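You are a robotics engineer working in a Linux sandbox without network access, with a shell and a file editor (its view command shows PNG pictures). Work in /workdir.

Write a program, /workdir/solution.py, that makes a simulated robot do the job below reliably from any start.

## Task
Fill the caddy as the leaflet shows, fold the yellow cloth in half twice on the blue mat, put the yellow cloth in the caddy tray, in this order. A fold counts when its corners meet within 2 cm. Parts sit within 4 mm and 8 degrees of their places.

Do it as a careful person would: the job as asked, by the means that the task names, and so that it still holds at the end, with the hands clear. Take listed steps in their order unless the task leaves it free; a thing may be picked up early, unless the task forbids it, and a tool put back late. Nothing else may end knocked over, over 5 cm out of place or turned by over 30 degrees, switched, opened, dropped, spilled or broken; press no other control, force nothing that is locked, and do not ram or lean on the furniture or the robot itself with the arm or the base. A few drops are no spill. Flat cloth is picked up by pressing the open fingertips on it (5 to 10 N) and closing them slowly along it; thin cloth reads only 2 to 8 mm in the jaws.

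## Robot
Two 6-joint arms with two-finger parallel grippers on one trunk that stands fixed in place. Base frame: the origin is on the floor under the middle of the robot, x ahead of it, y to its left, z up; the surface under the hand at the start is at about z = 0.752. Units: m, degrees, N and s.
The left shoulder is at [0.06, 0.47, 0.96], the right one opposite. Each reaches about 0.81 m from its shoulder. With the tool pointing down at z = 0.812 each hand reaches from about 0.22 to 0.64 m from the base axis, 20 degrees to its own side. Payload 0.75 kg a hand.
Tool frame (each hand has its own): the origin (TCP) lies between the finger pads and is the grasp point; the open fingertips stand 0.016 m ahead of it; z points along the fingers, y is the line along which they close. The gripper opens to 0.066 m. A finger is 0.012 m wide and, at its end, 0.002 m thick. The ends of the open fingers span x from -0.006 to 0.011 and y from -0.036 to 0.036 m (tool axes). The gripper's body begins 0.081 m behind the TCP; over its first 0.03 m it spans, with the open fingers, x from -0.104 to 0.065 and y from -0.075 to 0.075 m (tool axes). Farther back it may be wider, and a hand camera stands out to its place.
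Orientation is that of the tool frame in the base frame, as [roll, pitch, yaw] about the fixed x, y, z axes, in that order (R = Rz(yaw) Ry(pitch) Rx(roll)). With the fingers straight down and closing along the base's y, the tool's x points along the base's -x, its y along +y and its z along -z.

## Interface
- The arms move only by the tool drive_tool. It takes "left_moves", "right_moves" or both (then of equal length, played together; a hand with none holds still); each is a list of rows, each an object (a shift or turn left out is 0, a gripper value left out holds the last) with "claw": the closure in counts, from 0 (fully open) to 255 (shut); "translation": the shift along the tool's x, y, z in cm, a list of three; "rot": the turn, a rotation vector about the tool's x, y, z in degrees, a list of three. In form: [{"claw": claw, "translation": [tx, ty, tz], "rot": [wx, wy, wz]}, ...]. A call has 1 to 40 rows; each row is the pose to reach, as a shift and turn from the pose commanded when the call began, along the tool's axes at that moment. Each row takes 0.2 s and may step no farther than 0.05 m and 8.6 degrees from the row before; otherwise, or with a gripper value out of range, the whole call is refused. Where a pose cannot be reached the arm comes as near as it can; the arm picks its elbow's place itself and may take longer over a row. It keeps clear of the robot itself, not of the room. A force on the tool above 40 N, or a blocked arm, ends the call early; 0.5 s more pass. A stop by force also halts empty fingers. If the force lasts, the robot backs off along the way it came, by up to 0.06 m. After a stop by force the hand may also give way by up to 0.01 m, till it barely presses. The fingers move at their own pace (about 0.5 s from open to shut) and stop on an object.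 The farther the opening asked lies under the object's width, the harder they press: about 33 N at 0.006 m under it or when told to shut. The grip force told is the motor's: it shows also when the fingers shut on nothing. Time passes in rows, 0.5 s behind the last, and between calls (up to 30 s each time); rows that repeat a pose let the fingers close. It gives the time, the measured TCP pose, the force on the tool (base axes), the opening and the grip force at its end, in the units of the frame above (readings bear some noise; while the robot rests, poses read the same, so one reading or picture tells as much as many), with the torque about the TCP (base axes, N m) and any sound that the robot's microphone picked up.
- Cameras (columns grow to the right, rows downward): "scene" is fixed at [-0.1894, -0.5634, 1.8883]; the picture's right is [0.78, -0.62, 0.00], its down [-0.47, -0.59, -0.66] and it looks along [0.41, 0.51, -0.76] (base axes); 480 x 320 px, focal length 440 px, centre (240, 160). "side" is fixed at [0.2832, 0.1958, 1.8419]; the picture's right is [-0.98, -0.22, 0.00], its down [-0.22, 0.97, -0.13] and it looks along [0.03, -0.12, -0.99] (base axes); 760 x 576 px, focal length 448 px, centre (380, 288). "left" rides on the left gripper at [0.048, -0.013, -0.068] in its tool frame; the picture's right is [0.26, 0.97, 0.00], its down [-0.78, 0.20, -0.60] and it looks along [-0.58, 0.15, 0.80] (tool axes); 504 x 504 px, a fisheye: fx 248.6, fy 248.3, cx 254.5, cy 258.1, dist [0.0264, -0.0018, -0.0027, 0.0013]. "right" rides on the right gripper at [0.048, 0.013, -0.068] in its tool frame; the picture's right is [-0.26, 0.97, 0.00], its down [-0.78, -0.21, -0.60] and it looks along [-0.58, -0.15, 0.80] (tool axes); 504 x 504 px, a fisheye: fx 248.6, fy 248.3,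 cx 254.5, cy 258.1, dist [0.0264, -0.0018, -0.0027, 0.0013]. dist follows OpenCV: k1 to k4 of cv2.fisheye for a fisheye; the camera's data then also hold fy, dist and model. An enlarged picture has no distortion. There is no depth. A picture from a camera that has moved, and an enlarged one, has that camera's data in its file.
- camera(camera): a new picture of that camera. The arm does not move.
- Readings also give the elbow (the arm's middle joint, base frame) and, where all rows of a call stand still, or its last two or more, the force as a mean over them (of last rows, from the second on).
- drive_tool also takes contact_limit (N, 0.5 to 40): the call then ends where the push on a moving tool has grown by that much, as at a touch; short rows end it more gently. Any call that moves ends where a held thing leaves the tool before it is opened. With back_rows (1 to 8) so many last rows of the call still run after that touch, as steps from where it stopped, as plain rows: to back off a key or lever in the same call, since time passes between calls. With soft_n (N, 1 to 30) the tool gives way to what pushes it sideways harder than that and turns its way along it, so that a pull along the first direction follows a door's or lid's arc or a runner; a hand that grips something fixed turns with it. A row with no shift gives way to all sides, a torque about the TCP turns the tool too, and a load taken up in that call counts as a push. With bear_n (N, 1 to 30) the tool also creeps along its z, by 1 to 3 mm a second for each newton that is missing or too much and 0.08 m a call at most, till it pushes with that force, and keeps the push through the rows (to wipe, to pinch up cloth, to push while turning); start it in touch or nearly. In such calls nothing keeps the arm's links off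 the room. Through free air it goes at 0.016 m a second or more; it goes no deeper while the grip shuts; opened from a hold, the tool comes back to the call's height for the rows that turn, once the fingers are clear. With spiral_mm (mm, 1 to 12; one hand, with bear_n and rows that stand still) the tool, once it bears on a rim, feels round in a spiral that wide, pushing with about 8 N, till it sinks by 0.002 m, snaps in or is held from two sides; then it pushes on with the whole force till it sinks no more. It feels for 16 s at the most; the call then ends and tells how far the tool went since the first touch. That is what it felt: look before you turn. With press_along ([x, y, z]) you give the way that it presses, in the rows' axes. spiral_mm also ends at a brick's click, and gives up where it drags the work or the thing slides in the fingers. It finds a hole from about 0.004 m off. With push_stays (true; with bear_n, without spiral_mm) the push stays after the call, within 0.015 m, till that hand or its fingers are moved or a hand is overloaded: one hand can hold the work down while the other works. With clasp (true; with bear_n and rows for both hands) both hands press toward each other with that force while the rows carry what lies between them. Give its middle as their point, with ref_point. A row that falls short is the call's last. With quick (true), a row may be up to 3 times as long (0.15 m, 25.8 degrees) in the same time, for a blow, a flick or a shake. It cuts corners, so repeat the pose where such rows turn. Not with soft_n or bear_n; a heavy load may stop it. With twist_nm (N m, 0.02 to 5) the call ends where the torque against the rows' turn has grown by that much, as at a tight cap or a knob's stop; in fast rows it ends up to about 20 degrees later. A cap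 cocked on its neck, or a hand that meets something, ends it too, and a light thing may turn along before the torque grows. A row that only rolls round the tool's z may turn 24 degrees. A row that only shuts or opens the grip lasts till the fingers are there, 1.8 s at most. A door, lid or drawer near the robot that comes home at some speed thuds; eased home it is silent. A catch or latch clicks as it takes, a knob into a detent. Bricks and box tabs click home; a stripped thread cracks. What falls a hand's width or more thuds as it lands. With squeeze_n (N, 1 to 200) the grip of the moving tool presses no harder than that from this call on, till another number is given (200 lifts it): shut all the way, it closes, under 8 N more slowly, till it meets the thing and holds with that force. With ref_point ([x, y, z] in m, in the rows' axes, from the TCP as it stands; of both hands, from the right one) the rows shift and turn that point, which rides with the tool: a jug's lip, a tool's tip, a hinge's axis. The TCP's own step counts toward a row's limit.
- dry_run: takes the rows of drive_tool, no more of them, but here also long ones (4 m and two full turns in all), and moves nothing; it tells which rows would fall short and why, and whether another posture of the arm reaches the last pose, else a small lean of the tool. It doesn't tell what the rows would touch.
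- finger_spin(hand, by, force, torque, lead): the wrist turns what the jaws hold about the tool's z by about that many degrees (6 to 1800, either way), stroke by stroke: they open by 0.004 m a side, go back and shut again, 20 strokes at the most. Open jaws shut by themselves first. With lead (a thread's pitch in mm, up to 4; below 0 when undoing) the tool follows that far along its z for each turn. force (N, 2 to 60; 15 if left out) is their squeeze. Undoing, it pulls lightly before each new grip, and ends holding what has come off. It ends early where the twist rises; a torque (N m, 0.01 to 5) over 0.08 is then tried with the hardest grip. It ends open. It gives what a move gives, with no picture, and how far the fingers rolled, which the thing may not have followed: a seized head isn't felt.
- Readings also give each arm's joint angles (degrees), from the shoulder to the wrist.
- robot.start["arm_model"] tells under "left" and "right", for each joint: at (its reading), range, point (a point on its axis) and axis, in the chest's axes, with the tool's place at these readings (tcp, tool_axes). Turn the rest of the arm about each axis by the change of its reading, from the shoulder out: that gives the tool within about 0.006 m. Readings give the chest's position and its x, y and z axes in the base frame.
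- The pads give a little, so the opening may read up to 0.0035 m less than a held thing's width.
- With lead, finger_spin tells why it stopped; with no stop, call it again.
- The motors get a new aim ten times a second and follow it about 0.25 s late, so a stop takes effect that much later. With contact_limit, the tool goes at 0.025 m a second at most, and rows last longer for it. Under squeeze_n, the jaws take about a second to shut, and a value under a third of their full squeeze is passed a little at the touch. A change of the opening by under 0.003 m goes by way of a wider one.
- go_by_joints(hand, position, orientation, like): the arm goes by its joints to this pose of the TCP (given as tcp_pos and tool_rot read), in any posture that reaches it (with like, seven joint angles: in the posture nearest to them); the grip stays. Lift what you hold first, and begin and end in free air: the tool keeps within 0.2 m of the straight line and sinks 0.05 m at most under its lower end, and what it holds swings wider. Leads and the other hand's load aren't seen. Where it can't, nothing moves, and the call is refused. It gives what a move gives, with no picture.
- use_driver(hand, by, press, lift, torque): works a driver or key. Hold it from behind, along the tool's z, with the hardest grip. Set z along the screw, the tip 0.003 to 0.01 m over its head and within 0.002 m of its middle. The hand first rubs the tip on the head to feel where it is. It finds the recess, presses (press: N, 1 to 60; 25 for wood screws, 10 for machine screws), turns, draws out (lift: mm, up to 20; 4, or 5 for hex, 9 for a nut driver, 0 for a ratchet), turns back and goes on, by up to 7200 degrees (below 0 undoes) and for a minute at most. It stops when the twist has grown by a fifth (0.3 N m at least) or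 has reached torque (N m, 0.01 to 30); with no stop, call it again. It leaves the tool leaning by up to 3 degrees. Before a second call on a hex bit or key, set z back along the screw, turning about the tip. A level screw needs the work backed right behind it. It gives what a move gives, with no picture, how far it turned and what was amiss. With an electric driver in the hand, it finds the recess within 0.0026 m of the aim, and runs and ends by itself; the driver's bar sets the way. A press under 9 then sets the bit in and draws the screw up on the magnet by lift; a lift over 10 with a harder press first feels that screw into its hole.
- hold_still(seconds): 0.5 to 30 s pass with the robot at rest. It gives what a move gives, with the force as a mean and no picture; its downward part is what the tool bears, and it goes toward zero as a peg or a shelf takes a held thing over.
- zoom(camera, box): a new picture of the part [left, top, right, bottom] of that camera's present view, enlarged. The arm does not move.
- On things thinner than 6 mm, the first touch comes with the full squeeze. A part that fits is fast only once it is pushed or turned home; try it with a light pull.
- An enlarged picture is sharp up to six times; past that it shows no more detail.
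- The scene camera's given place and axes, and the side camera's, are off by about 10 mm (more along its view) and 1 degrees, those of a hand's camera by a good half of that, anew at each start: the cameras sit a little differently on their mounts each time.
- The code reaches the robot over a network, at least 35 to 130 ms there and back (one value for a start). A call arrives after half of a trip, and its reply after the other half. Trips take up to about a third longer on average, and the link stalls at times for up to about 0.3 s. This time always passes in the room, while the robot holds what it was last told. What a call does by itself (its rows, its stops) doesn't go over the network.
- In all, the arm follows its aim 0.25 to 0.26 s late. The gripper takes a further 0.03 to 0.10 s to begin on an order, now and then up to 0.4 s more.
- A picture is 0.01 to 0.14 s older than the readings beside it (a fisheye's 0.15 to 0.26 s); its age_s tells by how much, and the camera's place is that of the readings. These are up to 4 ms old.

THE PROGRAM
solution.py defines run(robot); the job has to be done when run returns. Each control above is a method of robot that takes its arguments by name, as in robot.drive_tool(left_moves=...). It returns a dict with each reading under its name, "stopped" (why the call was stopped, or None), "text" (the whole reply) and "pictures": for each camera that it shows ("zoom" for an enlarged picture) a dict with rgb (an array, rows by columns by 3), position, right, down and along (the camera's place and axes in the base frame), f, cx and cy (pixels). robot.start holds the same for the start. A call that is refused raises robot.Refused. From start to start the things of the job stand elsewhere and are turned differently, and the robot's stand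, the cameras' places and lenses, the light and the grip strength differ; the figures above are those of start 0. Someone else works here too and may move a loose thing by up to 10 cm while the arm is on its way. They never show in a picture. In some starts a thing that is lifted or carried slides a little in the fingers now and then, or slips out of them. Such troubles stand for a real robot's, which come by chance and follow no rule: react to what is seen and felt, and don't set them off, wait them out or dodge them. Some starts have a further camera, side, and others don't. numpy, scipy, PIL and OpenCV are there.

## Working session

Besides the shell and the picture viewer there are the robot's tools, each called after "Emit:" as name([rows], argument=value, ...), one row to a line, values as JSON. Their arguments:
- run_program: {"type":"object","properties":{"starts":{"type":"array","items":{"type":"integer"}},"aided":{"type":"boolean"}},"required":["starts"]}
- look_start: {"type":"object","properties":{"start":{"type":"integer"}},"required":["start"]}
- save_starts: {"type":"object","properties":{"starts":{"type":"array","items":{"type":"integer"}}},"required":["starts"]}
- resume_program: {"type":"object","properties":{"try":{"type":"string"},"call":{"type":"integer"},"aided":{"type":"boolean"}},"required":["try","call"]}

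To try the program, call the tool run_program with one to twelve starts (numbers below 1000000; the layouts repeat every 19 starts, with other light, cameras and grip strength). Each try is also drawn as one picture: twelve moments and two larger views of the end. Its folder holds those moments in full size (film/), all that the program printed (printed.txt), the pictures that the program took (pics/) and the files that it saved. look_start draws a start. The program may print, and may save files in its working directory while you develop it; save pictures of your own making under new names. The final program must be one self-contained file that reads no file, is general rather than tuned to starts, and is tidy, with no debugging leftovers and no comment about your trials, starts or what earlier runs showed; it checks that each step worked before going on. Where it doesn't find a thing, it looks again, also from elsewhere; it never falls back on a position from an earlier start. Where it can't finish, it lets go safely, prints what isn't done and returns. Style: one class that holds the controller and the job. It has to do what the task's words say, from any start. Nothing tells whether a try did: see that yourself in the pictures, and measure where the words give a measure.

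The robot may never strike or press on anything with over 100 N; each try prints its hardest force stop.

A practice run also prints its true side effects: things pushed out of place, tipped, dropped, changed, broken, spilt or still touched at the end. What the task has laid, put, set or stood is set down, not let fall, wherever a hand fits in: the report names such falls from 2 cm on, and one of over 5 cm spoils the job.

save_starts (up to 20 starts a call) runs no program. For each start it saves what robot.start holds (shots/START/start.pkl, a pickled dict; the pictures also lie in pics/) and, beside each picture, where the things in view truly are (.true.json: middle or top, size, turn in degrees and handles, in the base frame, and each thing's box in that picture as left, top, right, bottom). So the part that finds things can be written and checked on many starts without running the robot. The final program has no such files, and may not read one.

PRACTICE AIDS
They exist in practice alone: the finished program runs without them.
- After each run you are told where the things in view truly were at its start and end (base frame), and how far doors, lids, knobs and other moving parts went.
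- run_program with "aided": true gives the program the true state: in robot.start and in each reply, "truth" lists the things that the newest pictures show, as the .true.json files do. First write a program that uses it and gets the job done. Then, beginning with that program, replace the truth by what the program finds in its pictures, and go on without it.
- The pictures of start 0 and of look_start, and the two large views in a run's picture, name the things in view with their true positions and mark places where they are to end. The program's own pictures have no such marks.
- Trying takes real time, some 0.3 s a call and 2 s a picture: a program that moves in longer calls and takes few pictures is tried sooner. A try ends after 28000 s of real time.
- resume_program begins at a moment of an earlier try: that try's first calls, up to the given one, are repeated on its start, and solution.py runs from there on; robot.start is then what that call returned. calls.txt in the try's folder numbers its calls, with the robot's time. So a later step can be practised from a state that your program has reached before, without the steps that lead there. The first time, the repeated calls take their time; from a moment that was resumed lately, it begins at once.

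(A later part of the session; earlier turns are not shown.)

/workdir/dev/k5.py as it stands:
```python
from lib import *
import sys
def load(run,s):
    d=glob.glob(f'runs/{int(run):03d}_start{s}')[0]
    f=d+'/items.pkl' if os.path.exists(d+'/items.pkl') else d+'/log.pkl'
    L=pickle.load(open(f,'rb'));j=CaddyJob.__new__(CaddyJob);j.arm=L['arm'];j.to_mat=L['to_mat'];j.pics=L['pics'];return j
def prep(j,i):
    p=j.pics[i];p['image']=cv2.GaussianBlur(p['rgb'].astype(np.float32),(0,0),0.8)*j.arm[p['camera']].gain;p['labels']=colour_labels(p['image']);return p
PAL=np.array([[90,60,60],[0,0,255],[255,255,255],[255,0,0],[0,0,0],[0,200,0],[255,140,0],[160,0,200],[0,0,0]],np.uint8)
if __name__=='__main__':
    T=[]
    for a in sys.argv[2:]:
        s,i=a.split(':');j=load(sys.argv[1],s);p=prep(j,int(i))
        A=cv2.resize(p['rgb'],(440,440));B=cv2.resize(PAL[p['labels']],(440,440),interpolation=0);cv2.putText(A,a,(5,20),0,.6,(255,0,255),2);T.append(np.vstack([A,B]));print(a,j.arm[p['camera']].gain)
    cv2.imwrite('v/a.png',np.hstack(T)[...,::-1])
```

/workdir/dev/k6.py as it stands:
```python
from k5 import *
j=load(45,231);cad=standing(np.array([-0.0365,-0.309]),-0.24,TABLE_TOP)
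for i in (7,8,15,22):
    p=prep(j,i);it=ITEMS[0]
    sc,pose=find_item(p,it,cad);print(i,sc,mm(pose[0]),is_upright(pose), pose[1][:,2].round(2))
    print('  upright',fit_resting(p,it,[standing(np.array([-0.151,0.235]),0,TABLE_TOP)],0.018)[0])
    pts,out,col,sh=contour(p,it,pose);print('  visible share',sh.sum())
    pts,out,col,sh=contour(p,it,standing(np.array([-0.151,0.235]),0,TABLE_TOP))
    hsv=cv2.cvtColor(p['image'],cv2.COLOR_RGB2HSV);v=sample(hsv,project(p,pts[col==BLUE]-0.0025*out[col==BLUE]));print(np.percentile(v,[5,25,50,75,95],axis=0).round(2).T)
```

View /workdir/v/a.png

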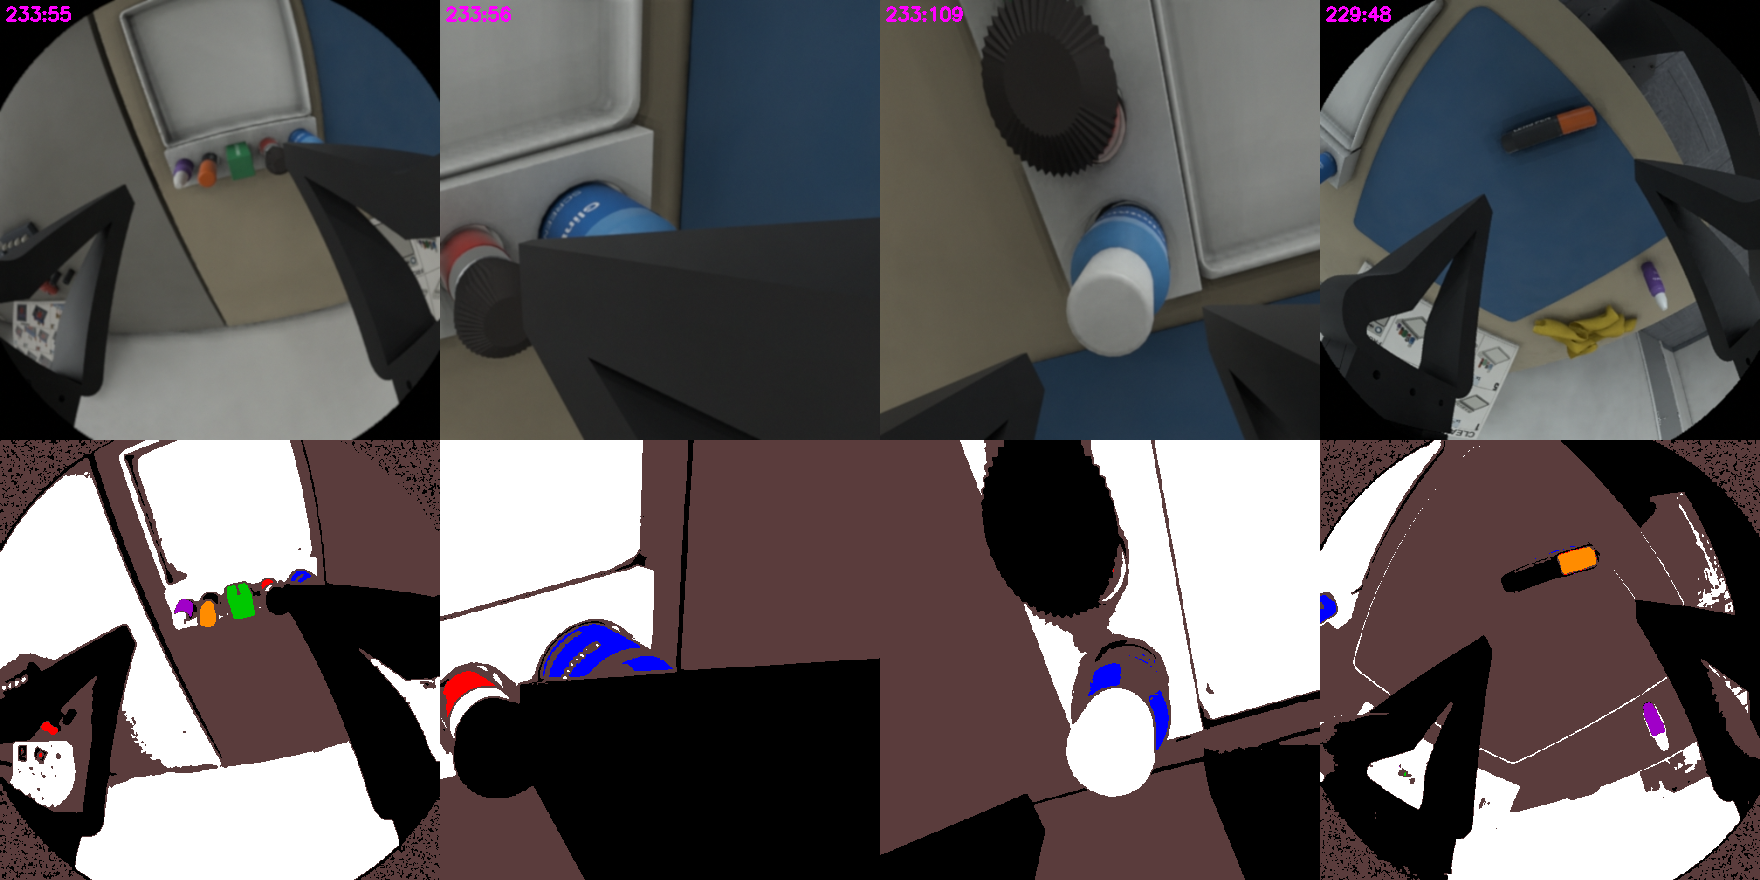

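```bash
cd /workdir && sed -i 's/^from lib import \*/from lib import *\nmm=lambda v:np.round(np.asarray(v)*1000,1)/' dev/k5.py && python3 dev/k6.py; awk '$0 ~ /^ *[0-9]+/' runs/045_start229/calls.txt | grep -n "" | sed -n 1,3p; grep -n -E " (38[0-9]|39[0-9]|40[0-3])\.[0-9]" runs/045_start229/calls.txt | cut -c1-260 | head -30; cat src/d_arm.py
```

```text
7 0.6527657067090751 [-151.1  234.6  750. ] True [0. 0. 1.]
  upright 0.6527663677299829
  visible share 0.999999995173881
[[ 86.06 210.49 213.07 213.78 214.42]
 [  0.1    0.45   0.56   0.67   0.72]
 [ 86.78  96.89 116.03 138.14 178.57]]
8 0.7217233881894777 [ 40.1 289.8 766. ] False [-1.   -0.02  0.  ]
  upright 0.6691751006306976
  visible share 0.46260304382594314
[[ 43.14 207.67 209.96 212.66 214.76]
 [  0.19   0.44   0.5    0.59   0.66]
 [ 60.49  73.62  88.19 119.64 171.46]]
15 0.7118100542496238 [ 38.4 287.9 766. ] False [-1.   -0.01  0.  ]
  upright 0.6433507637409082
  visible share 0.4626685751007539
[[ 43.13 206.64 209.7  211.82 214.57]
 [  0.18   0.43   0.49   0.58   0.64]
 [ 56.55  72.21  88.62 118.32 174.58]]
22 0.7045107353572257 [ 39.6 285.2 766. ] False [-1.    0.01  0.  ]
  upright 0.6388233554903301
  visible share 0.40233963440668746
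[[ 43.65 207.05 209.43 212.61 214.36]
 [  0.19   0.44   0.5    0.58   0.64]
 [ 55.9   72.29  85.87 116.93 168.03]]
1:1 3.1 s drive_tool
2:2 3.2 s camera
3:3 6.9 s drive_tool
217:217 380.9 s drive_tool
218:218 385.3 s drive_tool
219:219 385.4 s camera
220:220 385.8 s zoom
221:221 390.2 s drive_tool
222:222 391.0 s drive_tool
223:223 392.2 s drive_tool
224:224 393.4 s drive_tool
225:225 394.2 s drive_tool
226:226 395.0 s drive_tool
227:227 395.9 s drive_tool
228:228 397.9 s drive_tool
229:229 398.9 s drive_tool
230:230 401.1 s drive_tool
231:231 402.9 s drive_tool

class CaddyJob:
    """The controller of the two arms and the job that it does with them."""

    def __init__(self, robot):
        self.robot = robot
        self.now = robot.start
        self.to_mat = (np.eye(3), np.zeros(3))
        self.arm = {hand: self.new_arm(hand) for hand in HANDS}
        self.seen, self.placed, self.caddy, self.grasp = {}, [], None, None
        self.heap, self.cloth_at = np.zeros((0, 3)), np.array([0.05, 0.3])
        self.take(robot.start)

    # Arm model

    def new_arm(self, hand):
        model, chest = self.now["arm_model"][hand], np.array(self.now["chest position"])
        position, axes = self.reading(hand)
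        camera = self.now["pictures"][hand]
        eye = axes.T @ (camera["position"] - position)
        angles = np.radians(model["at"])[JOINTS]
        return SimpleNamespace(
            zero=angles, axes=unit(np.array(model["axis"])[JOINTS]),
            points=np.array(model["point"])[JOINTS] + chest, tcp=np.array(model["tcp"]) + chest,
            frame=Rotation.from_matrix(np.transpose(model["tool_axes"])).as_matrix(),
            limits=np.radians(model["range"])[JOINTS], q=angles, slack=np.zeros(6),
            error=ERROR_MEAN.copy(), doubt=np.diag(ERROR_SPREAD ** 2),
            view=camera, gain=np.float32(1), eye_read=eye, eye=eye, eye_axes=axes.T @ self.camera_axes(camera))

    @staticmethod
    def camera_axes(picture):
        return Rotation.from_matrix(np.stack([picture[k] for k in ("right", "down", "along")], 1)).as_matrix()

    def reading(self, hand):
        axes = Rotation.from_euler("xyz", self.now[hand + "_tool_rot"], degrees=True).as_matrix()
        return np.array(self.now[hand + "_tcp_pos"]), axes

    def forward(self, hand, q):
        """Tool position, axes and Jacobian in the base frame, as the motors would read them."""
        arm = self.arm[hand]
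        turn, shift = np.eye(3), np.zeros(3)
        axes, points = np.zeros((6, 3)), np.zeros((6, 3))
        for k in range(6):
            axes[k], points[k] = turn @ arm.axes[k], turn @ arm.points[k] + shift
            step = rot(axes[k] * (q[k] - arm.zero[k]))
            turn, shift = step @ turn, step @ (shift - points[k]) + points[k]
        position = turn @ arm.tcp + shift
        return position, turn @ arm.frame, np.r_[np.cross(axes, position - points).T, axes.T]

    def expected(self, hand, q):
        """Pose without errors in the mat's frame, its Jacobian, and how the error terms move it."""
        position, axes, jacobian = self.forward(hand, q)
        turn, shift = self.to_mat
        lever, axes, none = turn @ (position - self.arm[hand].points[1]), turn @ axes, np.zeros((3, 3))
        jacobian = np.r_[turn @ jacobian[:3], turn @ jacobian[3:]]
        terms = np.c_[jacobian, np.r_[np.eye(3), none], np.r_[np.cross(np.eye(3), lever).T, np.eye(3)][:, :2],
                      np.r_[axes, none], np.r_[none, axes][:, :2],
                      np.r_[unit((lever - WRIST_BEHIND * axes[:, 2])[:2]), np.zeros(4)]]
        return turn @ position + shift, axes, jacobian, terms

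    def true_pose(self, hand, q):
        position, axes, jacobian, terms = self.expected(hand, q)
        twist = terms @ self.arm[hand].error
        return position + twist[:3], rot(twist[3:]) @ axes, jacobian

    def pose(self, hand):
        """Best knowledge of where the tool truly is."""
        return self.true_pose(hand, self.arm[hand].q)[:2]

    @staticmethod
    def solve(model, position, axes, q):
        """Joint angles at which a model takes a pose, and by how much it misses."""
        for _ in range(25):
            here, held, jacobian = model(q)
            miss = np.r_[position - here, turn_of(axes @ held.T)]
            if np.abs(miss).max() < 3e-5:
                break
            q = q + np.clip(np.linalg.solve(jacobian.T @ jacobian + 1e-5 * np.eye(6), jacobian.T @ miss), -0.4, 0.4)
        return q, np.abs(miss).max()

    def shoulder(self, hand):
        return self.to_mat[0] @ self.arm[hand].points[1] + self.to_mat[1] + self.arm[hand].error[6:9]

    def outward(self, hand, point):
        """Heading from the shoulder to a point."""
        return heading(point[:2] - self.shoulder(hand)[:2])

    def reach(self, hand, point):
        """Level distance from the shoulder to a point."""
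        return np.linalg.norm(point[:2] - self.shoulder(hand)[:2])

    def lean(self, hand, point, toward=None, most=60):
        """The least tilt towards a heading with which the tool reaches a point, or None."""
        toward = self.outward(hand, point) if toward is None else toward
        for tilt in range(0, most + 1):
            if np.linalg.norm(point - WRIST_BEHIND * frame(toward, tilt)[:, 2] - self.shoulder(hand)) < WRIST_REACH:
                return tilt
        return None

    def note(self, hand, position, axes, guess):
        """Follow a new reading of the tool's pose."""
        self.arm[hand].q = self.solve(lambda q: self.forward(hand, q), position, axes, guess)[0]

    def take(self, reply):
        self.now = reply
        for hand in HANDS:
            self.note(hand, *self.reading(hand), np.radians(reply[hand + "_joint angles"])[JOINTS])

    def gap(self, hand):
        return self.now[hand + "_finger_gap"]

    # Motion

    def aim(self, hand, q, slack):
        """The pose to command so that the joints come to rest at q against sag and friction."""
        position, axes, _ = self.forward(hand, q)
        stretch = np.linalg.norm((position - 0.12 * axes[:, 2] - self.arm[hand].points[1])[:2]) - 0.45
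        sag = np.radians([0, -1.1 - 3.5 * stretch, -0.3, 0, -0.2, 0])
        return self.forward(hand, q + sag + slack)[:2]

    def joint_path(self, hand, poses, q=None):
        """Joint angles for each of a row of true poses."""
        arm = self.arm[hand]
        path = [arm.q if q is None else q]
        for position, axes in poses:
            q, miss = self.solve(lambda angles: self.true_pose(hand, angles), position, axes, path[-1])
            if miss > 0.002 or (q < arm.limits[:, 0] + 0.02).any() or (q > arm.limits[:, 1] - 0.02).any():
                raise RuntimeError(f"the {hand} hand cannot reach {np.round(position, 3)}")
            path.append(q)
        return path[1:]

    def spaced(self, paths, pace):
        """Poses along straight lines through the hands' way points, one per row, eased at the ends."""
        points = {hand: [self.pose(hand)] + list(path) for hand, path in paths.items()}
        costs = np.max([[max(np.linalg.norm(b[0] - a[0]) / pace,
                             np.degrees(np.linalg.norm(turn_of(b[1] @ a[1].T))) / min(6.5, 220 * pace), 1e-6)
                         for a, b in zip(path, path[1:])] for path in points.values()], 0)
        weights = np.ones(int(costs.sum()) + 2)
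        weights[[0, -1]] = 0.5
        marks = np.interp(np.cumsum(weights) / weights.sum() * costs.sum(), np.r_[0, np.cumsum(costs)],
                          np.arange(len(costs) + 1))
        result = {hand: [] for hand in paths}
        for hand, path in points.items():
            for mark in marks:
                k = min(int(mark), len(costs) - 1)
                (a, first), (b, second), share = path[k], path[k + 1], mark - k
                result[hand].append((a + share * (b - a), rot(share * turn_of(second @ first.T)) @ first))
        return result

    def drive(self, paths, gaps=None, pushes=None, **options):
        """One call through rows of joint angles, openings and downward pushes; tells if it ran to its end."""
        plans, moves = {}, {}
        for hand, path in paths.items():
            arm = self.arm[hand]
            origin, axes = self.aim(hand, arm.q, arm.slack)
            slack, rows = np.clip(arm.slack, -FRICTION, FRICTION), []
            for k, (before, q) in enumerate(zip([arm.q] + path, path)):
                slack = np.clip(slack + 8 * (q - before), -FRICTION, FRICTION)
                push = 0 if pushes is None else pushes[k]
                load = (push if np.ndim(push) else -push * UP) @ self.forward(hand, q)[2][:3] / STIFFNESS
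                position, turned = self.aim(hand, q, slack + load)
                rows.append({"translation": (100 * axes.T @ (position - origin)).tolist(),
                             "rot": np.degrees(turn_of(axes.T @ turned)).tolist()})
                if gaps is not None:
                    rows[-1]["claw"] = claw(gaps[k])
            plans[hand], moves[hand + "_moves"] = (arm.q, path[-1], slack + load), rows
        self.take(self.robot.drive_tool(**moves, **options))
        short = self.now["stopped"] or any(np.linalg.norm(self.true_pose(hand, path[-1])[0] - self.pose(hand)[0]) > 0.03
                                           for hand, path in paths.items())
        for hand, (before, goal, slack) in plans.items():
            arm = self.arm[hand]
            sliding = np.abs(arm.q - before) > np.radians(0.15)
            if short:
                arm.slack = np.clip(slack, -FRICTION, FRICTION)
            elif pushes is not None:
                arm.slack = goal + slack - arm.q
            else:
                arm.slack = np.where(sliding, slack, np.clip(goal + slack - arm.q, -FRICTION, FRICTION))
        return not short

    def play(self, paths, rest=0, gap=None, **options):
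        """Drive through joint paths of any length, then rest for some rows."""
        paths = {hand: path + path[-1:] * rest for hand, path in paths.items()}
        return all(self.drive({hand: path[first:first + 40] for hand, path in paths.items()},
                              None if gap is None else [gap] * 40, **options)
                   for first in range(0, len(next(iter(paths.values()))), 40))

    def follow(self, paths, pace=0.035, **options):
        """Move one or both hands straight through way points; pace is the length of a row."""
        return self.play({hand: self.joint_path(hand, poses) for hand, poses in self.spaced(paths, pace).items()},
                         **options)

    def posture(self, hand, position, axes):
        """Joint angles for a pose with the forearm unrolled, the wrist bent up or down as needed."""
        wrist = position - WRIST_BEHIND * axes[:, 2] - self.shoulder(hand)
        span = min(np.linalg.norm(wrist), 0.6)
        rise, bend = np.arcsin(wrist[2] / np.linalg.norm(wrist)), np.arccos(span / ARM_LENGTH)
        pitch = np.arctan2(axes[2, 2], axes[:2, 2] @ unit(wrist[:2]))
        guess = np.array([np.radians(heading(wrist)) * self.arm[hand].axes[0, 2],
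                          np.pi / 2 - ELBOW_OFFSET - rise - bend, 2 * bend + ELBOW_OFFSET, 0, rise - bend - pitch, 0])
        return self.joint_path(hand, [(position, axes)], guess)[0]

    def move(self, hand, position, axes=None, **options):
        return self.follow({hand: [(position, self.pose(hand)[1] if axes is None else axes)]}, **options)

    def settle(self, goals, within=0.001, tries=3):
        """Correct what friction has left between the hands and their goals."""
        for _ in range(tries):
            off = {hand: [goal] for hand, goal in goals.items()
                   if np.linalg.norm(self.pose(hand)[0] - goal[0]) > within
                   or np.linalg.norm(turn_of(self.pose(hand)[1] @ goal[1].T)) > 10 * within}
            if not off:
                return
            self.follow(off, pace=0.01, rest=1)

    def jaws(self, hands, gap, rows=1, **options):
        """Take the fingers to an opening over so many rows, with the arms still."""
        moves = {hand + "_moves": [{"claw": claw(g)} for g in np.linspace(self.gap(hand), gap, rows + 1)[1:]]
                 for hand in hands}
        self.take(self.robot.drive_tool(**moves, **options))

    # Seeing

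    def snap(self, camera, box=None):
        if box is None:
            picture = dict(self.robot.camera(camera=camera)["pictures"][camera])
        else:
            picture = dict(self.robot.zoom(camera=camera, box=[int(round(b)) for b in box])["pictures"]["zoom"])
        picture.update(image=cv2.GaussianBlur(picture["rgb"].astype(np.float32), (0, 0), 0.8), camera=camera,
                       eye=np.array(picture["position"]), axes=self.camera_axes(picture))
        if camera in HANDS:
            arm = self.arm[camera]
            axes = picture["axes"] @ arm.eye_axes.T
            self.note(camera, picture["eye"] - axes @ arm.eye_read, axes, arm.q)
            picture["image"] *= arm.gain
            picture.update(gap=self.gap(camera), labels=colour_labels(picture["image"]))
            self.place_eye(picture, *self.pose(camera))
        return picture

    def place_eye(self, picture, position, axes):
        arm = self.arm[picture["camera"]]
        picture.update(eye=position + axes @ arm.eye, axes=axes @ arm.eye_axes, tool=(position, axes))

    def look(self, hand, box=None):
        """A picture from a hand whose pose has been corrected by the mat's edges in it."""
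        picture = self.snap(hand, box)
        self.learn_pose(picture)
        return picture

    def learn_pose(self, picture):
        """Kalman update of an arm's pose error from the mat's edges."""
        hand, edge = picture["camera"], mat_edge(picture["image"])
        arm = self.arm[hand]
        picture["edge_fit"] = 0.0
        if len(edge) < 60:
            return
        edge = edge[::len(edge) // 250 + 1]
        position, axes, _, terms = self.expected(hand, arm.q)
        prior = terms @ arm.error
        spread = terms @ arm.doubt @ terms.T + np.diag([3e-4] * 3 + [1e-3] * 3) ** 2
        root = np.linalg.cholesky(spread)
        seen = rays(picture, edge) @ picture["axes"]

        def misfit(x):
            twist = prior + root @ x
            self.place_eye(picture, position + twist[:3], rot(twist[3:]) @ axes)
            way = seen @ picture["axes"].T
            steep = np.maximum(-way[:, 2], 0.05)
            reach = (picture["eye"][2] - MAT_TOP) / steep
            off = box_distance(picture["eye"][:2] + way[:, :2] * reach[:, None], MAT_HALF, MAT_ROUND)
            return off / reach * np.sqrt(steep) * 250

        x, weight = np.zeros(6), np.sqrt(12 / len(edge)) / 0.15
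        for scale in (30, 8, 2, 0.6):
            def residuals(y):
                off = misfit(y)
                return np.r_[weight * np.sign(off) * scale * np.sqrt(np.log1p((off / scale) ** 2)), y]
            fit = least_squares(residuals, x, method="lm", max_nfev=120)
            x = fit.x
        picture["edge_fit"] = np.mean(np.abs(misfit(x)) < 0.8)
        picture["surprise"] = np.linalg.norm(x)
        if picture["edge_fit"] < 0.6 or picture["surprise"] > 9:
            picture["edge_fit"] = 0.0
            misfit(np.zeros(6))
            return
        gain = arm.doubt @ terms.T @ np.linalg.inv(spread)
        left_over = root @ np.linalg.inv(fit.jac.T @ fit.jac) @ root.T
        arm.error = arm.error + gain @ root @ x
        arm.doubt = arm.doubt - gain @ (spread - left_over) @ gain.T

    def learn_eye(self, hand):
        """Find the hand camera's true place from the two fingertips as seen against the mat."""
        arm = self.arm[hand]
        picture = self.snap(hand, [105, 100, 405, 400])
        image = picture["image"]
        red, _, blue = np.moveaxis(image * MAT_COLOUR / np.median(image[mat_mask(image)], 0), -1, 0)
        dark = opened((blue < 69) & (blue - red < 22) & (red - blue < 8))
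        rows, columns = np.nonzero(sum(blobs(dark, 4000), np.zeros(dark.shape)))
        way = rays(picture, np.c_[columns, rows]) @ picture["tool"][1]
        slope = way[:, :2] / way[:, 2:]
        ahead = np.array([TIP_CORNER, 0, TIP_AHEAD]) - arm.eye_read
        across = slope[:, 1] - ahead[1] / ahead[2]
        tips = []
        for side in (-1, 1):
            near = slope[(side * across > 0) & (slope[:, 0] < -0.15)]
            if not len(near):
                return False
            tips.append(near[np.argmax(near[:, 0] - side * near[:, 1])])
        depth = (self.gap(hand) + 0.0002) / (tips[1][1] - tips[0][1])
        eye = np.array([TIP_CORNER, 0, TIP_AHEAD]) - depth * np.r_[np.mean(tips, 0), 1]
        if np.linalg.norm(eye - arm.eye_read) > 0.035 or abs(tips[1][0] - tips[0][0]) > 0.04:
            return False
        arm.eye = eye
        return True
```

```bash
cd /workdir && cat src/e_setup.py src/f_cloth.py src/h_spread.py
```

```text
    # Getting ready

    def locate_mat(self, picture):
        """Put the origin at the middle of the mat, roughly, as a picture shows it."""
        mask = mat_mask(picture["image"])
        if mask.sum() < 600:
            return False
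        xy = on_plane(picture, outline(mask)[0], MAT_TOP)
        middle, size, angle = cv2.minAreaRect(xy.astype(np.float32))
        if min(size) < 1.4 * MAT_HALF or max(size) > 2.7 * MAT_HALF:
            return False
        turn = rot(-UP * np.radians(wrap(angle, 90)))
        self.to_mat = (turn @ self.to_mat[0], turn @ (self.to_mat[1] - at(middle, 0)))
        return True

    def park_pose(self, hand):
        return at(self.shoulder(hand)[:2] + [0.3, -0.08 * SIDE[hand]], 1.03), frame(-15 * SIDE[hand])

    def park(self, *hands):
        """Take hands up and back to their own sides."""
        lifted = {hand: self.within_reach(hand, raised(self.pose(hand), max(0.93 - self.pose(hand)[0][2], 0))) for hand in hands}
        with suppress(RuntimeError):
            if self.follow({hand: [lifted[hand], self.park_pose(hand)] for hand in hands}):
                return
        for hand in hands:
            with suppress(RuntimeError):
                self.move(hand, *lifted[hand])
            start, goal = self.arm[hand].q, self.posture(hand, *self.park_pose(hand))
            self.play({hand: list(np.linspace(start, goal, int(np.abs(goal - start).sum() / 0.07) + 2))})

    def get_ready(self):
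        """Find the mat and calibrate both hands over it."""
        self.park(*HANDS)
        fixed = [name for name in ("side", "scene") if name in self.robot.start["pictures"]]
        if not any(self.locate_mat(self.snap(name)) for name in fixed):
            for hand in HANDS:
                self.move(hand, at(self.shoulder(hand)[:2] + [0.33, -0.33 * SIDE[hand]], 1.06), frame(), rest=2)
                found = self.locate_mat(self.snap(hand))
                self.park(hand)
                if found:
                    break
            else:
                raise RuntimeError("the blue mat was not found")
        for hand in ("right", "left"):
            side = SIDE[hand]
            for x, y, z, yaw in ((-0.09, -0.04, 0.93, 0), (-0.06, 0, 0.91, -20), (-0.1, 0.03, 0.92, -40)):
                spot = np.array([x, y if hand == "right" else y + 0.06, z])
                self.move(hand, spot, frame(side * yaw, self.lean(hand, spot), self.outward(hand, spot)), rest=2)
                if self.learn_eye(hand):
                    break
            else:
                raise RuntimeError(f"the {hand} fingertips were not found in the hand's camera")
            image = self.look(hand)["image"]
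            self.arm[hand].gain = MAT_COLOUR / np.median(image[mat_mask(image)], 0)
            if hand == "right":
                self.park(hand)


    # Handling cloth

    def tip(self, hand):
        position, axes = self.pose(hand)
        return position + TIP_AHEAD * axes[:, 2]

    def yaw(self, hand):
        return wrap(heading(self.pose(hand)[1][:, 1]) - 90)

    def leaned(self, hand, point, axes):
        """The tool pose with the fingertips at a point, leaning from some axes no more than the reach needs."""
        for tilt in np.radians(range(85)):
            tilted = rot(tilt * at(along(self.outward(hand, point) - 90), 0)) @ axes
            if np.linalg.norm(point - (WRIST_BEHIND + TIP_AHEAD) * tilted[:, 2] - self.shoulder(hand)) < WRIST_REACH + 0.008:
                return point - TIP_AHEAD * tilted[:, 2], tilted
        raise RuntimeError(f"the {hand} hand cannot reach {np.round(point, 3)}")

    def tip_pose(self, hand, point, yaw):
        return self.leaned(hand, point, frame(yaw))

    def within_reach(self, hand, pose):
        """A pose, drawn level towards the shoulder as far as the arm's length demands."""
        wrist = pose[0] - WRIST_BEHIND * pose[1][:, 2] - self.shoulder(hand)
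        excess = np.linalg.norm(wrist[:2]) - np.sqrt(0.592 ** 2 - wrist[2] ** 2)
        return pose[0] - at(unit(wrist[:2]) * max(excess, 0), 0), pose[1]

    def follow_apart(self, paths, **options):
        """Follow way points unless they would bring the hands together."""
        poses = self.spaced(paths, 0.02)
        count = len(next(iter(poses.values())))
        least = min(hands_apart(*map(self.pose, HANDS)) - 0.002, 0.003)
        if any(hands_apart(*both) < least for both in zip(*[poses.get(hand, [self.pose(hand)] * count) for hand in HANDS])):
            raise RuntimeError("the hands would meet")
        return self.follow(paths, **options)

    def travel(self, hand, pose, clear=0.895, **options):
        """Go to a pose by way of a height that is clear of what stands on the table."""
        position, axes = self.pose(hand)
        way = [self.within_reach(hand, (at(p, clear), r)) for p, r in ((position, axes), pose) if p[2] < clear - 0.005]
        if np.linalg.norm((position - pose[0])[:2]) < 0.04:
            way = []
        if not self.follow_apart({hand: way + [pose]}, **options):
            raise RuntimeError(f"the {hand} hand was held up")

    def look_at(self, hand, xy, height, yaw=None):
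        """A picture of a spot on the table from an open hand, its camera at some height."""
        yaw = self.outward(hand, xy) if yaw is None else yaw
        for tilt in range(0, 60, 2):
            axes = frame(yaw, tilt, self.outward(hand, xy))
            sight = axes @ SIGHT
            position = at(xy, MAT_TOP) - sight * height / -sight[2] - axes @ self.arm[hand].eye
            if np.linalg.norm(position - WRIST_BEHIND * axes[:, 2] - self.shoulder(hand)) < WRIST_REACH:
                break
        self.travel(hand, (position, axes), rest=2, gap=FULL_GAP)
        return self.look(hand)

    def holds(self, hand):
        return GRIP_GAP + 0.0006 < self.gap(hand) < 0.012

    def scoop_poses(self, hand, pin, inward, yaw, gaps, layers):
        """Tool poses at several openings with one fingertip over a point and the other a step lower, on the ground before it."""
        rolls = np.arctan2(self.step[layers], np.maximum(gaps, 0.038 if layers == 1 else 0.026))
        points, yaw = self.obstacles(None), yaw + wrap(heading(inward) + 90 - yaw, 180)
        toward = yaw + 180 * (abs(wrap(yaw - self.outward(hand, pin))) > 90)
        for tilt in range(25):
            poses = []
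            for gap, roll in zip(gaps, rolls):
                axes = rot(roll * at(along(heading(inward) - 90), 0)) @ frame(yaw, tilt, toward)
                poses.append((pin + gap / 2 * at(-inward * np.cos(roll), np.sin(roll)) - TIP_AHEAD * axes[:, 2], axes))
            if all(np.linalg.norm(pose[0] - WRIST_BEHIND * pose[1][:, 2] - self.shoulder(hand)) < WRIST_REACH + 0.007
                   and hand_distance(points, pose, gap) > 0.001 for pose, gap in zip(poses, gaps)):
                return poses
        return None

    def fingertips(self, hand, inward):
        """The places of the outer and the inner fingertip."""
        half = self.pose(hand)[1][:, 1] * (self.gap(hand) / 2 + 0.001)
        return self.tip(hand) + np.outer([-1, 1], half * np.sign(half[:2] @ inward))

    def scoop(self, hand, rim, inward, yaw, inside=0.024, layers=1):
        """Pin the cloth with one fingertip and slide the other against its rim; tells if it is held."""
        gaps = np.maximum((inside + 0.01) * np.r_[np.linspace(1, 0, 9), 0, 0], GRIP_GAP)
        for slant in (0, 15, -15, 30, -30, 40, -40):
            way = along(heading(inward) + slant)
            pin = at(rim + (inward + way) / 2 * inside, ground(rim, self.caddy))
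            poses = self.scoop_poses(hand, pin, way, yaw, gaps, layers)
            if poses:
                break
        else:
            return False
        above = raised(poses[0], 0.025)
        self.travel(hand, above, gap=gaps[0], rest=1)
        self.settle({hand: above}, 0.002)
        # On several layers the hand leads inward, so that the soft arm does not let the pin drag the top one.
        force, lead, stages = (7, 0, 1) if layers == 1 else (6, self.lead, 6)
        self.drive({hand: self.joint_path(hand, [raised(poses[0], lift) for lift in (0.018, 0.011, 0.007, 0.004, 0.001, 0.001)])},
                   pushes=[0, 0, 0, 0, force / 2, force])
        self.slips = []
        for rows in np.array_split(np.arange(len(gaps)), stages):
            self.drive({hand: self.joint_path(hand, [(poses[k][0] + at(lead * way, 0.001), poses[k][1]) for k in rows])},
                       gaps[rows], force + 0.3 * (rows % 2))
            self.slip = (pin - self.fingertips(hand, way)[1])[:2] @ way
            lead = np.clip(lead + 0.7 * self.slip, 0, 0.02)
            self.slips.append(self.slip)
        self.follow({hand: [raised(self.pose(hand), 0.015)]}, pace=0.008, gap=GRIP_GAP, rest=1)
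        return self.holds(hand)

    def carry(self, ways, **options):
        """Take the fingertips that hold the cloth through way points, each a position and a yaw."""
        self.carry_poses({hand: [self.tip_pose(hand, np.asarray(point, float), yaw) for point, yaw in way]
                          for hand, way in ways.items()}, **options)

    def carry_poses(self, paths, **options):
        if not self.follow_apart(paths, **options) or not all(self.holds(hand) for hand in paths):
            raise RuntimeError("the cloth slipped or caught")

    def release(self, sweeps, gap=0.028, rise=0.002):
        """Open some hands, sweep each level by some way, which wipes the cloth's tab flat, and lift them."""
        self.jaws(sweeps, gap, 2)
        self.follow({hand: [self.leaned(hand, self.tip(hand) + at(share * sweep * np.ones(2), height), self.pose(hand)[1])
                            for share, height in ((0.3, rise), (1, rise), (1, 0.06))] for hand, sweep in sweeps.items()}, pace=0.015)

    def stroke(self, hand, corner, inward, shift, layers):
        """Press a corner of the folded cloth flat with the fingertips and slide its top layer over the others."""
        yaw, top = self.outward(hand, corner), ground(corner, self.caddy) + 0.001 * layers
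        yaw += wrap(heading(inward) + 90 - yaw, 180)
        # Pushed inward from its very corner, the layer would buckle.
        spot = corner + inward * (self.inset if shift @ inward < 0.003 else 0.04)
        way = [self.tip_pose(hand, at(spot + inside * inward, top + height), yaw) for inside, height in (
            (0.018, 0.032), (0.018, 0.02), (0.013, 0.013), (0.007, 0.008), (0.002, 0.004), (0, 0), (0, 0), (0, 0))]
        self.travel(hand, way[0], gap=0.01, rest=1)
        self.drive({hand: self.joint_path(hand, way[1:])}, pushes=[0, 0, 0, 0, 2, 4, 4])
        goal = aim = self.tip(hand)[:2] + shift
        for _ in range(3):
            if (goal - self.tip(hand)[:2]) @ unit(shift) < 0.002:
                break
            way = [self.tip_pose(hand, at(xy, top), yaw) for xy in np.linspace(self.tip(hand)[:2], aim, 5)[1:]]
            self.drive({hand: self.joint_path(hand, way)}, pushes=[4] * 4)
            aim = aim + goal - self.tip(hand)[:2]
        self.follow({hand: [raised(self.pose(hand), 0.04)]}, pace=0.015)

    def put_cloth_down(self):
        """Let go of the cloth, laying it on the mat if it is in the air, and take the hands back."""
        for hand in sorted(HANDS, key=self.holds):
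            point = self.tip(hand)
            if self.holds(hand) and not self.holds(HANDS[hand == "left"]) and (point[2] > 0.8 or point[1] < -MAT_HALF):
                high, self.cloth_at = max(point[2], 0.95), np.array([-0.06, 0.03 * SIDE[hand]])
                with suppress(RuntimeError):
                    self.follow({hand: [self.tip_pose(hand, spot, self.yaw(hand)) for spot in (
                        at(point, high), at(self.cloth_at - [0.04, 0], high), at(self.cloth_at, 0.785))]})
            with suppress(RuntimeError):
                if self.gap(hand) < 0.012:
                    self.release({hand: 0})
            self.park(hand)

    # Spreading the cloth

    def find_cloth(self, height=0.38):
        """A picture of the whole cloth from above, and its outline."""
        for spot in (self.cloth_at, (-0.02, 0.12), (0.02, 0.3), (-0.03, -0.25), (-0.1, 0.05)):
            self.cloth_at = np.array(spot)
            for _ in range(3):
                hand = HANDS[int(self.cloth_at[1] < -0.04)]
                self.make_room(hand)
                picture = self.look_at(hand, self.cloth_at, height, 0)
                rim = cloth_outline(picture)
                if not len(rim):
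                    break
                self.cloth_at, before = (rim.min(0) + rim.max(0)) / 2, self.cloth_at
                if np.linalg.norm(self.cloth_at - before) < 0.07:
                    return picture, rim
        raise RuntimeError("the yellow cloth was not found")

    def take_tip(self, hand, xy, away, yaw=None, beside=0.0):
        """Look closely at a tip of the cloth that points some way and scoop it up, or the edge beside it; gives the tip, or None."""
        yaw = self.outward(hand, xy) if yaw is None else yaw
        for inside in (0.024, 0.028, 0.032):
            picture = self.look_at(hand, xy, 0.17, yaw)
            if np.linalg.norm(cloth_outline(picture) - xy, axis=1).min(initial=1) > 0.04:
                xy = tip_near(picture, xy, away, 0.15).xy
                picture = self.look_at(hand, xy, 0.17, yaw)
            tip = tip_near(picture, xy, away, 0.045)
            xy = tip.xy
            if beside:
                tip = tip_near(picture, xy - beside * away, along(heading(away) - 80), 0.8 * beside)
            if self.scoop(hand, tip.xy, tip.inward, yaw, inside):
                tip.tab = inside - 0.012
                return tip
        return None

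    def draw_out(self, xy, away, goal):
        """Draw a tip of the cloth low over the table to a goal with the left hand, which pulls the edges behind it straight."""
        self.make_room("left")
        if not self.take_tip("left", xy, away, -60):
            raise RuntimeError("a tip of the cloth could not be taken")
        start, end = self.tip("left"), at(goal, MAT_TOP + 0.01)
        inward = 55 if goal[1] < 0.05 else -30
        self.carry({"left": [(start + share * (end - start) + height * UP, inward - 90) for share, height in (
            (0.15, 0.045), (0.8, 0.045), (1, 0))]}, pace=0.025, rest=1)
        self.release({"left": -0.015 * along(inward)})
        self.cloth_at = goal + 0.2 * along(inward)

    def near_right(self):
        """A place on the mat where both hands can take a corner."""
        return self.shoulder("right")[:2] + [0.275, 0.49]

    def take_any_tip(self, picture, rim, attempt):
        """Take the cloth into the left hand by a tip that is sharp and near, another one at each attempt."""
        tips = []
        for away in along(np.arange(0, 360, 30)).T:
            tip = tip_near(picture, rim[np.argmax(rim @ away)], away, 0.01)
            reach = self.reach("left", tip.xy)
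            if reach < 0.63 and all(np.linalg.norm(tip.xy - other[1]) > 0.03 for other in tips):
                tips.append((tip.angle / 180 + 15 * max(reach - 0.55, 0), tip.xy, -tip.inward))
        tips.sort(key=lambda tip: tip[0])
        return any(self.take_tip("left", *tips[(attempt + k) % len(tips)][1:]) for k in range(min(len(tips), 2)))

    def fetch(self, picture, rim, attempt):
        """Pinch the cloth where it lies with the nearer hand and lay it on the near side of the mat."""
        spots = rim.mean(0) + disc(0.12, 0.015)
        spots = spots[on_cloth(picture, spots[:, None] + disc(0.025, 0.0125)).all(1)]
        hand = HANDS[int(rim[:, 1].mean() < 0)]
        self.make_room(hand)
        for xy in sorted(spots, key=lambda spot: self.reach(hand, spot))[attempt % 3::3][:6]:
            yaw = self.outward(hand, xy)
            if self.scoop(hand, xy - 0.015 * along(yaw + 90), along(yaw + 90), yaw, 0.035):
                self.carry({hand: [(at(xy, 1.12), yaw), ((-0.08, -0.08, 1.12), yaw), ((-0.08, 0, 0.9), yaw),
                                   ((-0.08, 0.08, 0.79), yaw)]})
                self.cloth_at, self.poor_rounds = np.array([-0.08, 0.02]), 2
                return self.release({hand: 0})

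    def span(self):
        return np.linalg.norm(self.tip("left") - self.tip("right"))

    @staticmethod
    def pair(y, span, *stations):
        """Way points for both hands side by side; a station is their x, their z and how far they are turned inward."""
        return {hand: [((x, y + SIDE[hand] * span / 2, z), -SIDE[hand] * turn) for x, z, turn in stations] for hand in HANDS}

    def hanging_length(self):
        """How far the cloth hangs down from the left hand, as the right one sees it."""
        self.move("right", np.array([-0.17, -0.36, 0.92]), frame(70, 20), rest=2, gap=FULL_GAP)
        picture, top = self.snap("right"), self.tip("left")
        parts = blobs(cloth_mask(picture["image"]), 200)
        if not parts:
            raise RuntimeError("the cloth does not hang from the left hand")
        way = rays(picture, outline(parts[0])[0])
        reach = way[:, :2] @ (top - picture["eye"])[:2] / (way[:, :2] ** 2).sum(1)
        return np.clip(top[2] - (picture["eye"][2] + reach * way[:, 2]).min(), 0.15, 0.4)

    def stretch(self, y, most):
        """Lift the cloth with both hands and part them to a span, or until it is taut; gives their span."""
        lifted = {hand: [(self.tip(hand) + 0.08 * UP, -SIDE[hand] * 90 if self.span() > 0.25 else self.yaw(hand))] for hand in HANDS}
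        for span in np.maximum(most - np.array([0.045, 0.02, 0]), LEAST_SPAN):
            ways = self.pair(y, span, (-0.12, 1.07, 90))
            self.carry({hand: lifted.pop(hand, []) + way for hand, way in ways.items()}, rest=1)
            if span - self.span() > 0.012:
                return max(self.span() - 0.005, LEAST_SPAN)
        return span

    def trail(self, y, span, drop, end):
        """Draw the cloth that hangs from both hands onto the mat, away from the robot."""
        x, z = -0.2, MAT_TOP + drop
        self.cloth_at = np.array([-0.05, y])
        self.carry(self.pair(y, span, (x, 1.07, 90), (x, z + 0.008, 90)), rest=2)
        self.carry(self.pair(y, span, (x + 0.07, z - 0.03, 90), (x + 0.16, z - 0.1, 90), (end, 0.84, 90)), pace=0.025, rest=1)

    def lay_down(self, y, span):
        """Lower the held edge behind the part that lies on the mat, and let go of it."""
        self.carry(self.pair(y, span, (0.02, 0.775, 90)))
        self.release(dict.fromkeys(HANDS, 0))

    def spread(self, picture, rim, attempt):
        """Take the cloth hand over hand by its lowest corners; gives the places of two neighbouring ones, or None."""
        self.make_room("left")
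        if not self.take_any_tip(picture, rim, attempt):
            return self.fetch(picture, rim, attempt)
        start, way = self.shoulder("right")[:2] + [0.29, 0.37], along(72)
        self.carry({"left": [(self.tip("left") + 0.25 * UP, -30), (at(start, 1.2), -30)]}, rest=1)
        drop = self.hanging_length()
        self.cloth_at = start + 0.2 * way
        self.carry({"left": [(at(start + ahead * way, MAT_TOP + height), -30) for ahead, height in (
            (0, drop + 0.012), (0.09, drop - 0.03), (0.19, drop - 0.1), (drop + 0.04, 0.03))]}, pace=0.025)
        if drop < 0.28:
            return self.release({"left": 0})
        # Held by two opposite corners, the cloth would hang with the other two on top of each other.
        by_corner = drop > 0.37
        xy = tip_near(self.look_at("right", start + 0.07 * way, 0.27), start, -way, 0.25).xy
        if not self.take_tip("right", xy, -way, beside=0.055 * by_corner):
            raise RuntimeError("the cloth's lowest corner could not be taken")
        span = drop - 0.025 - 0.035 * by_corner
        y = max(FOLD_Y, span / 2 - 0.115)
        span = self.stretch(y, span)
        self.trail(y, span, 0.24, 0.06)
        self.lay_down(y, span)
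        rim = self.find_cloth()[1]
        goal = self.near_right() if by_corner else np.array([-0.15, 0.13])
        self.draw_out(rim[np.argmin(rim[:, 0])], along(180), goal)
        rim = self.find_cloth()[1]
        return [rim[np.argmax(rim @ along(way))] for way in ((105, -135) if by_corner else (150, -100))]
```

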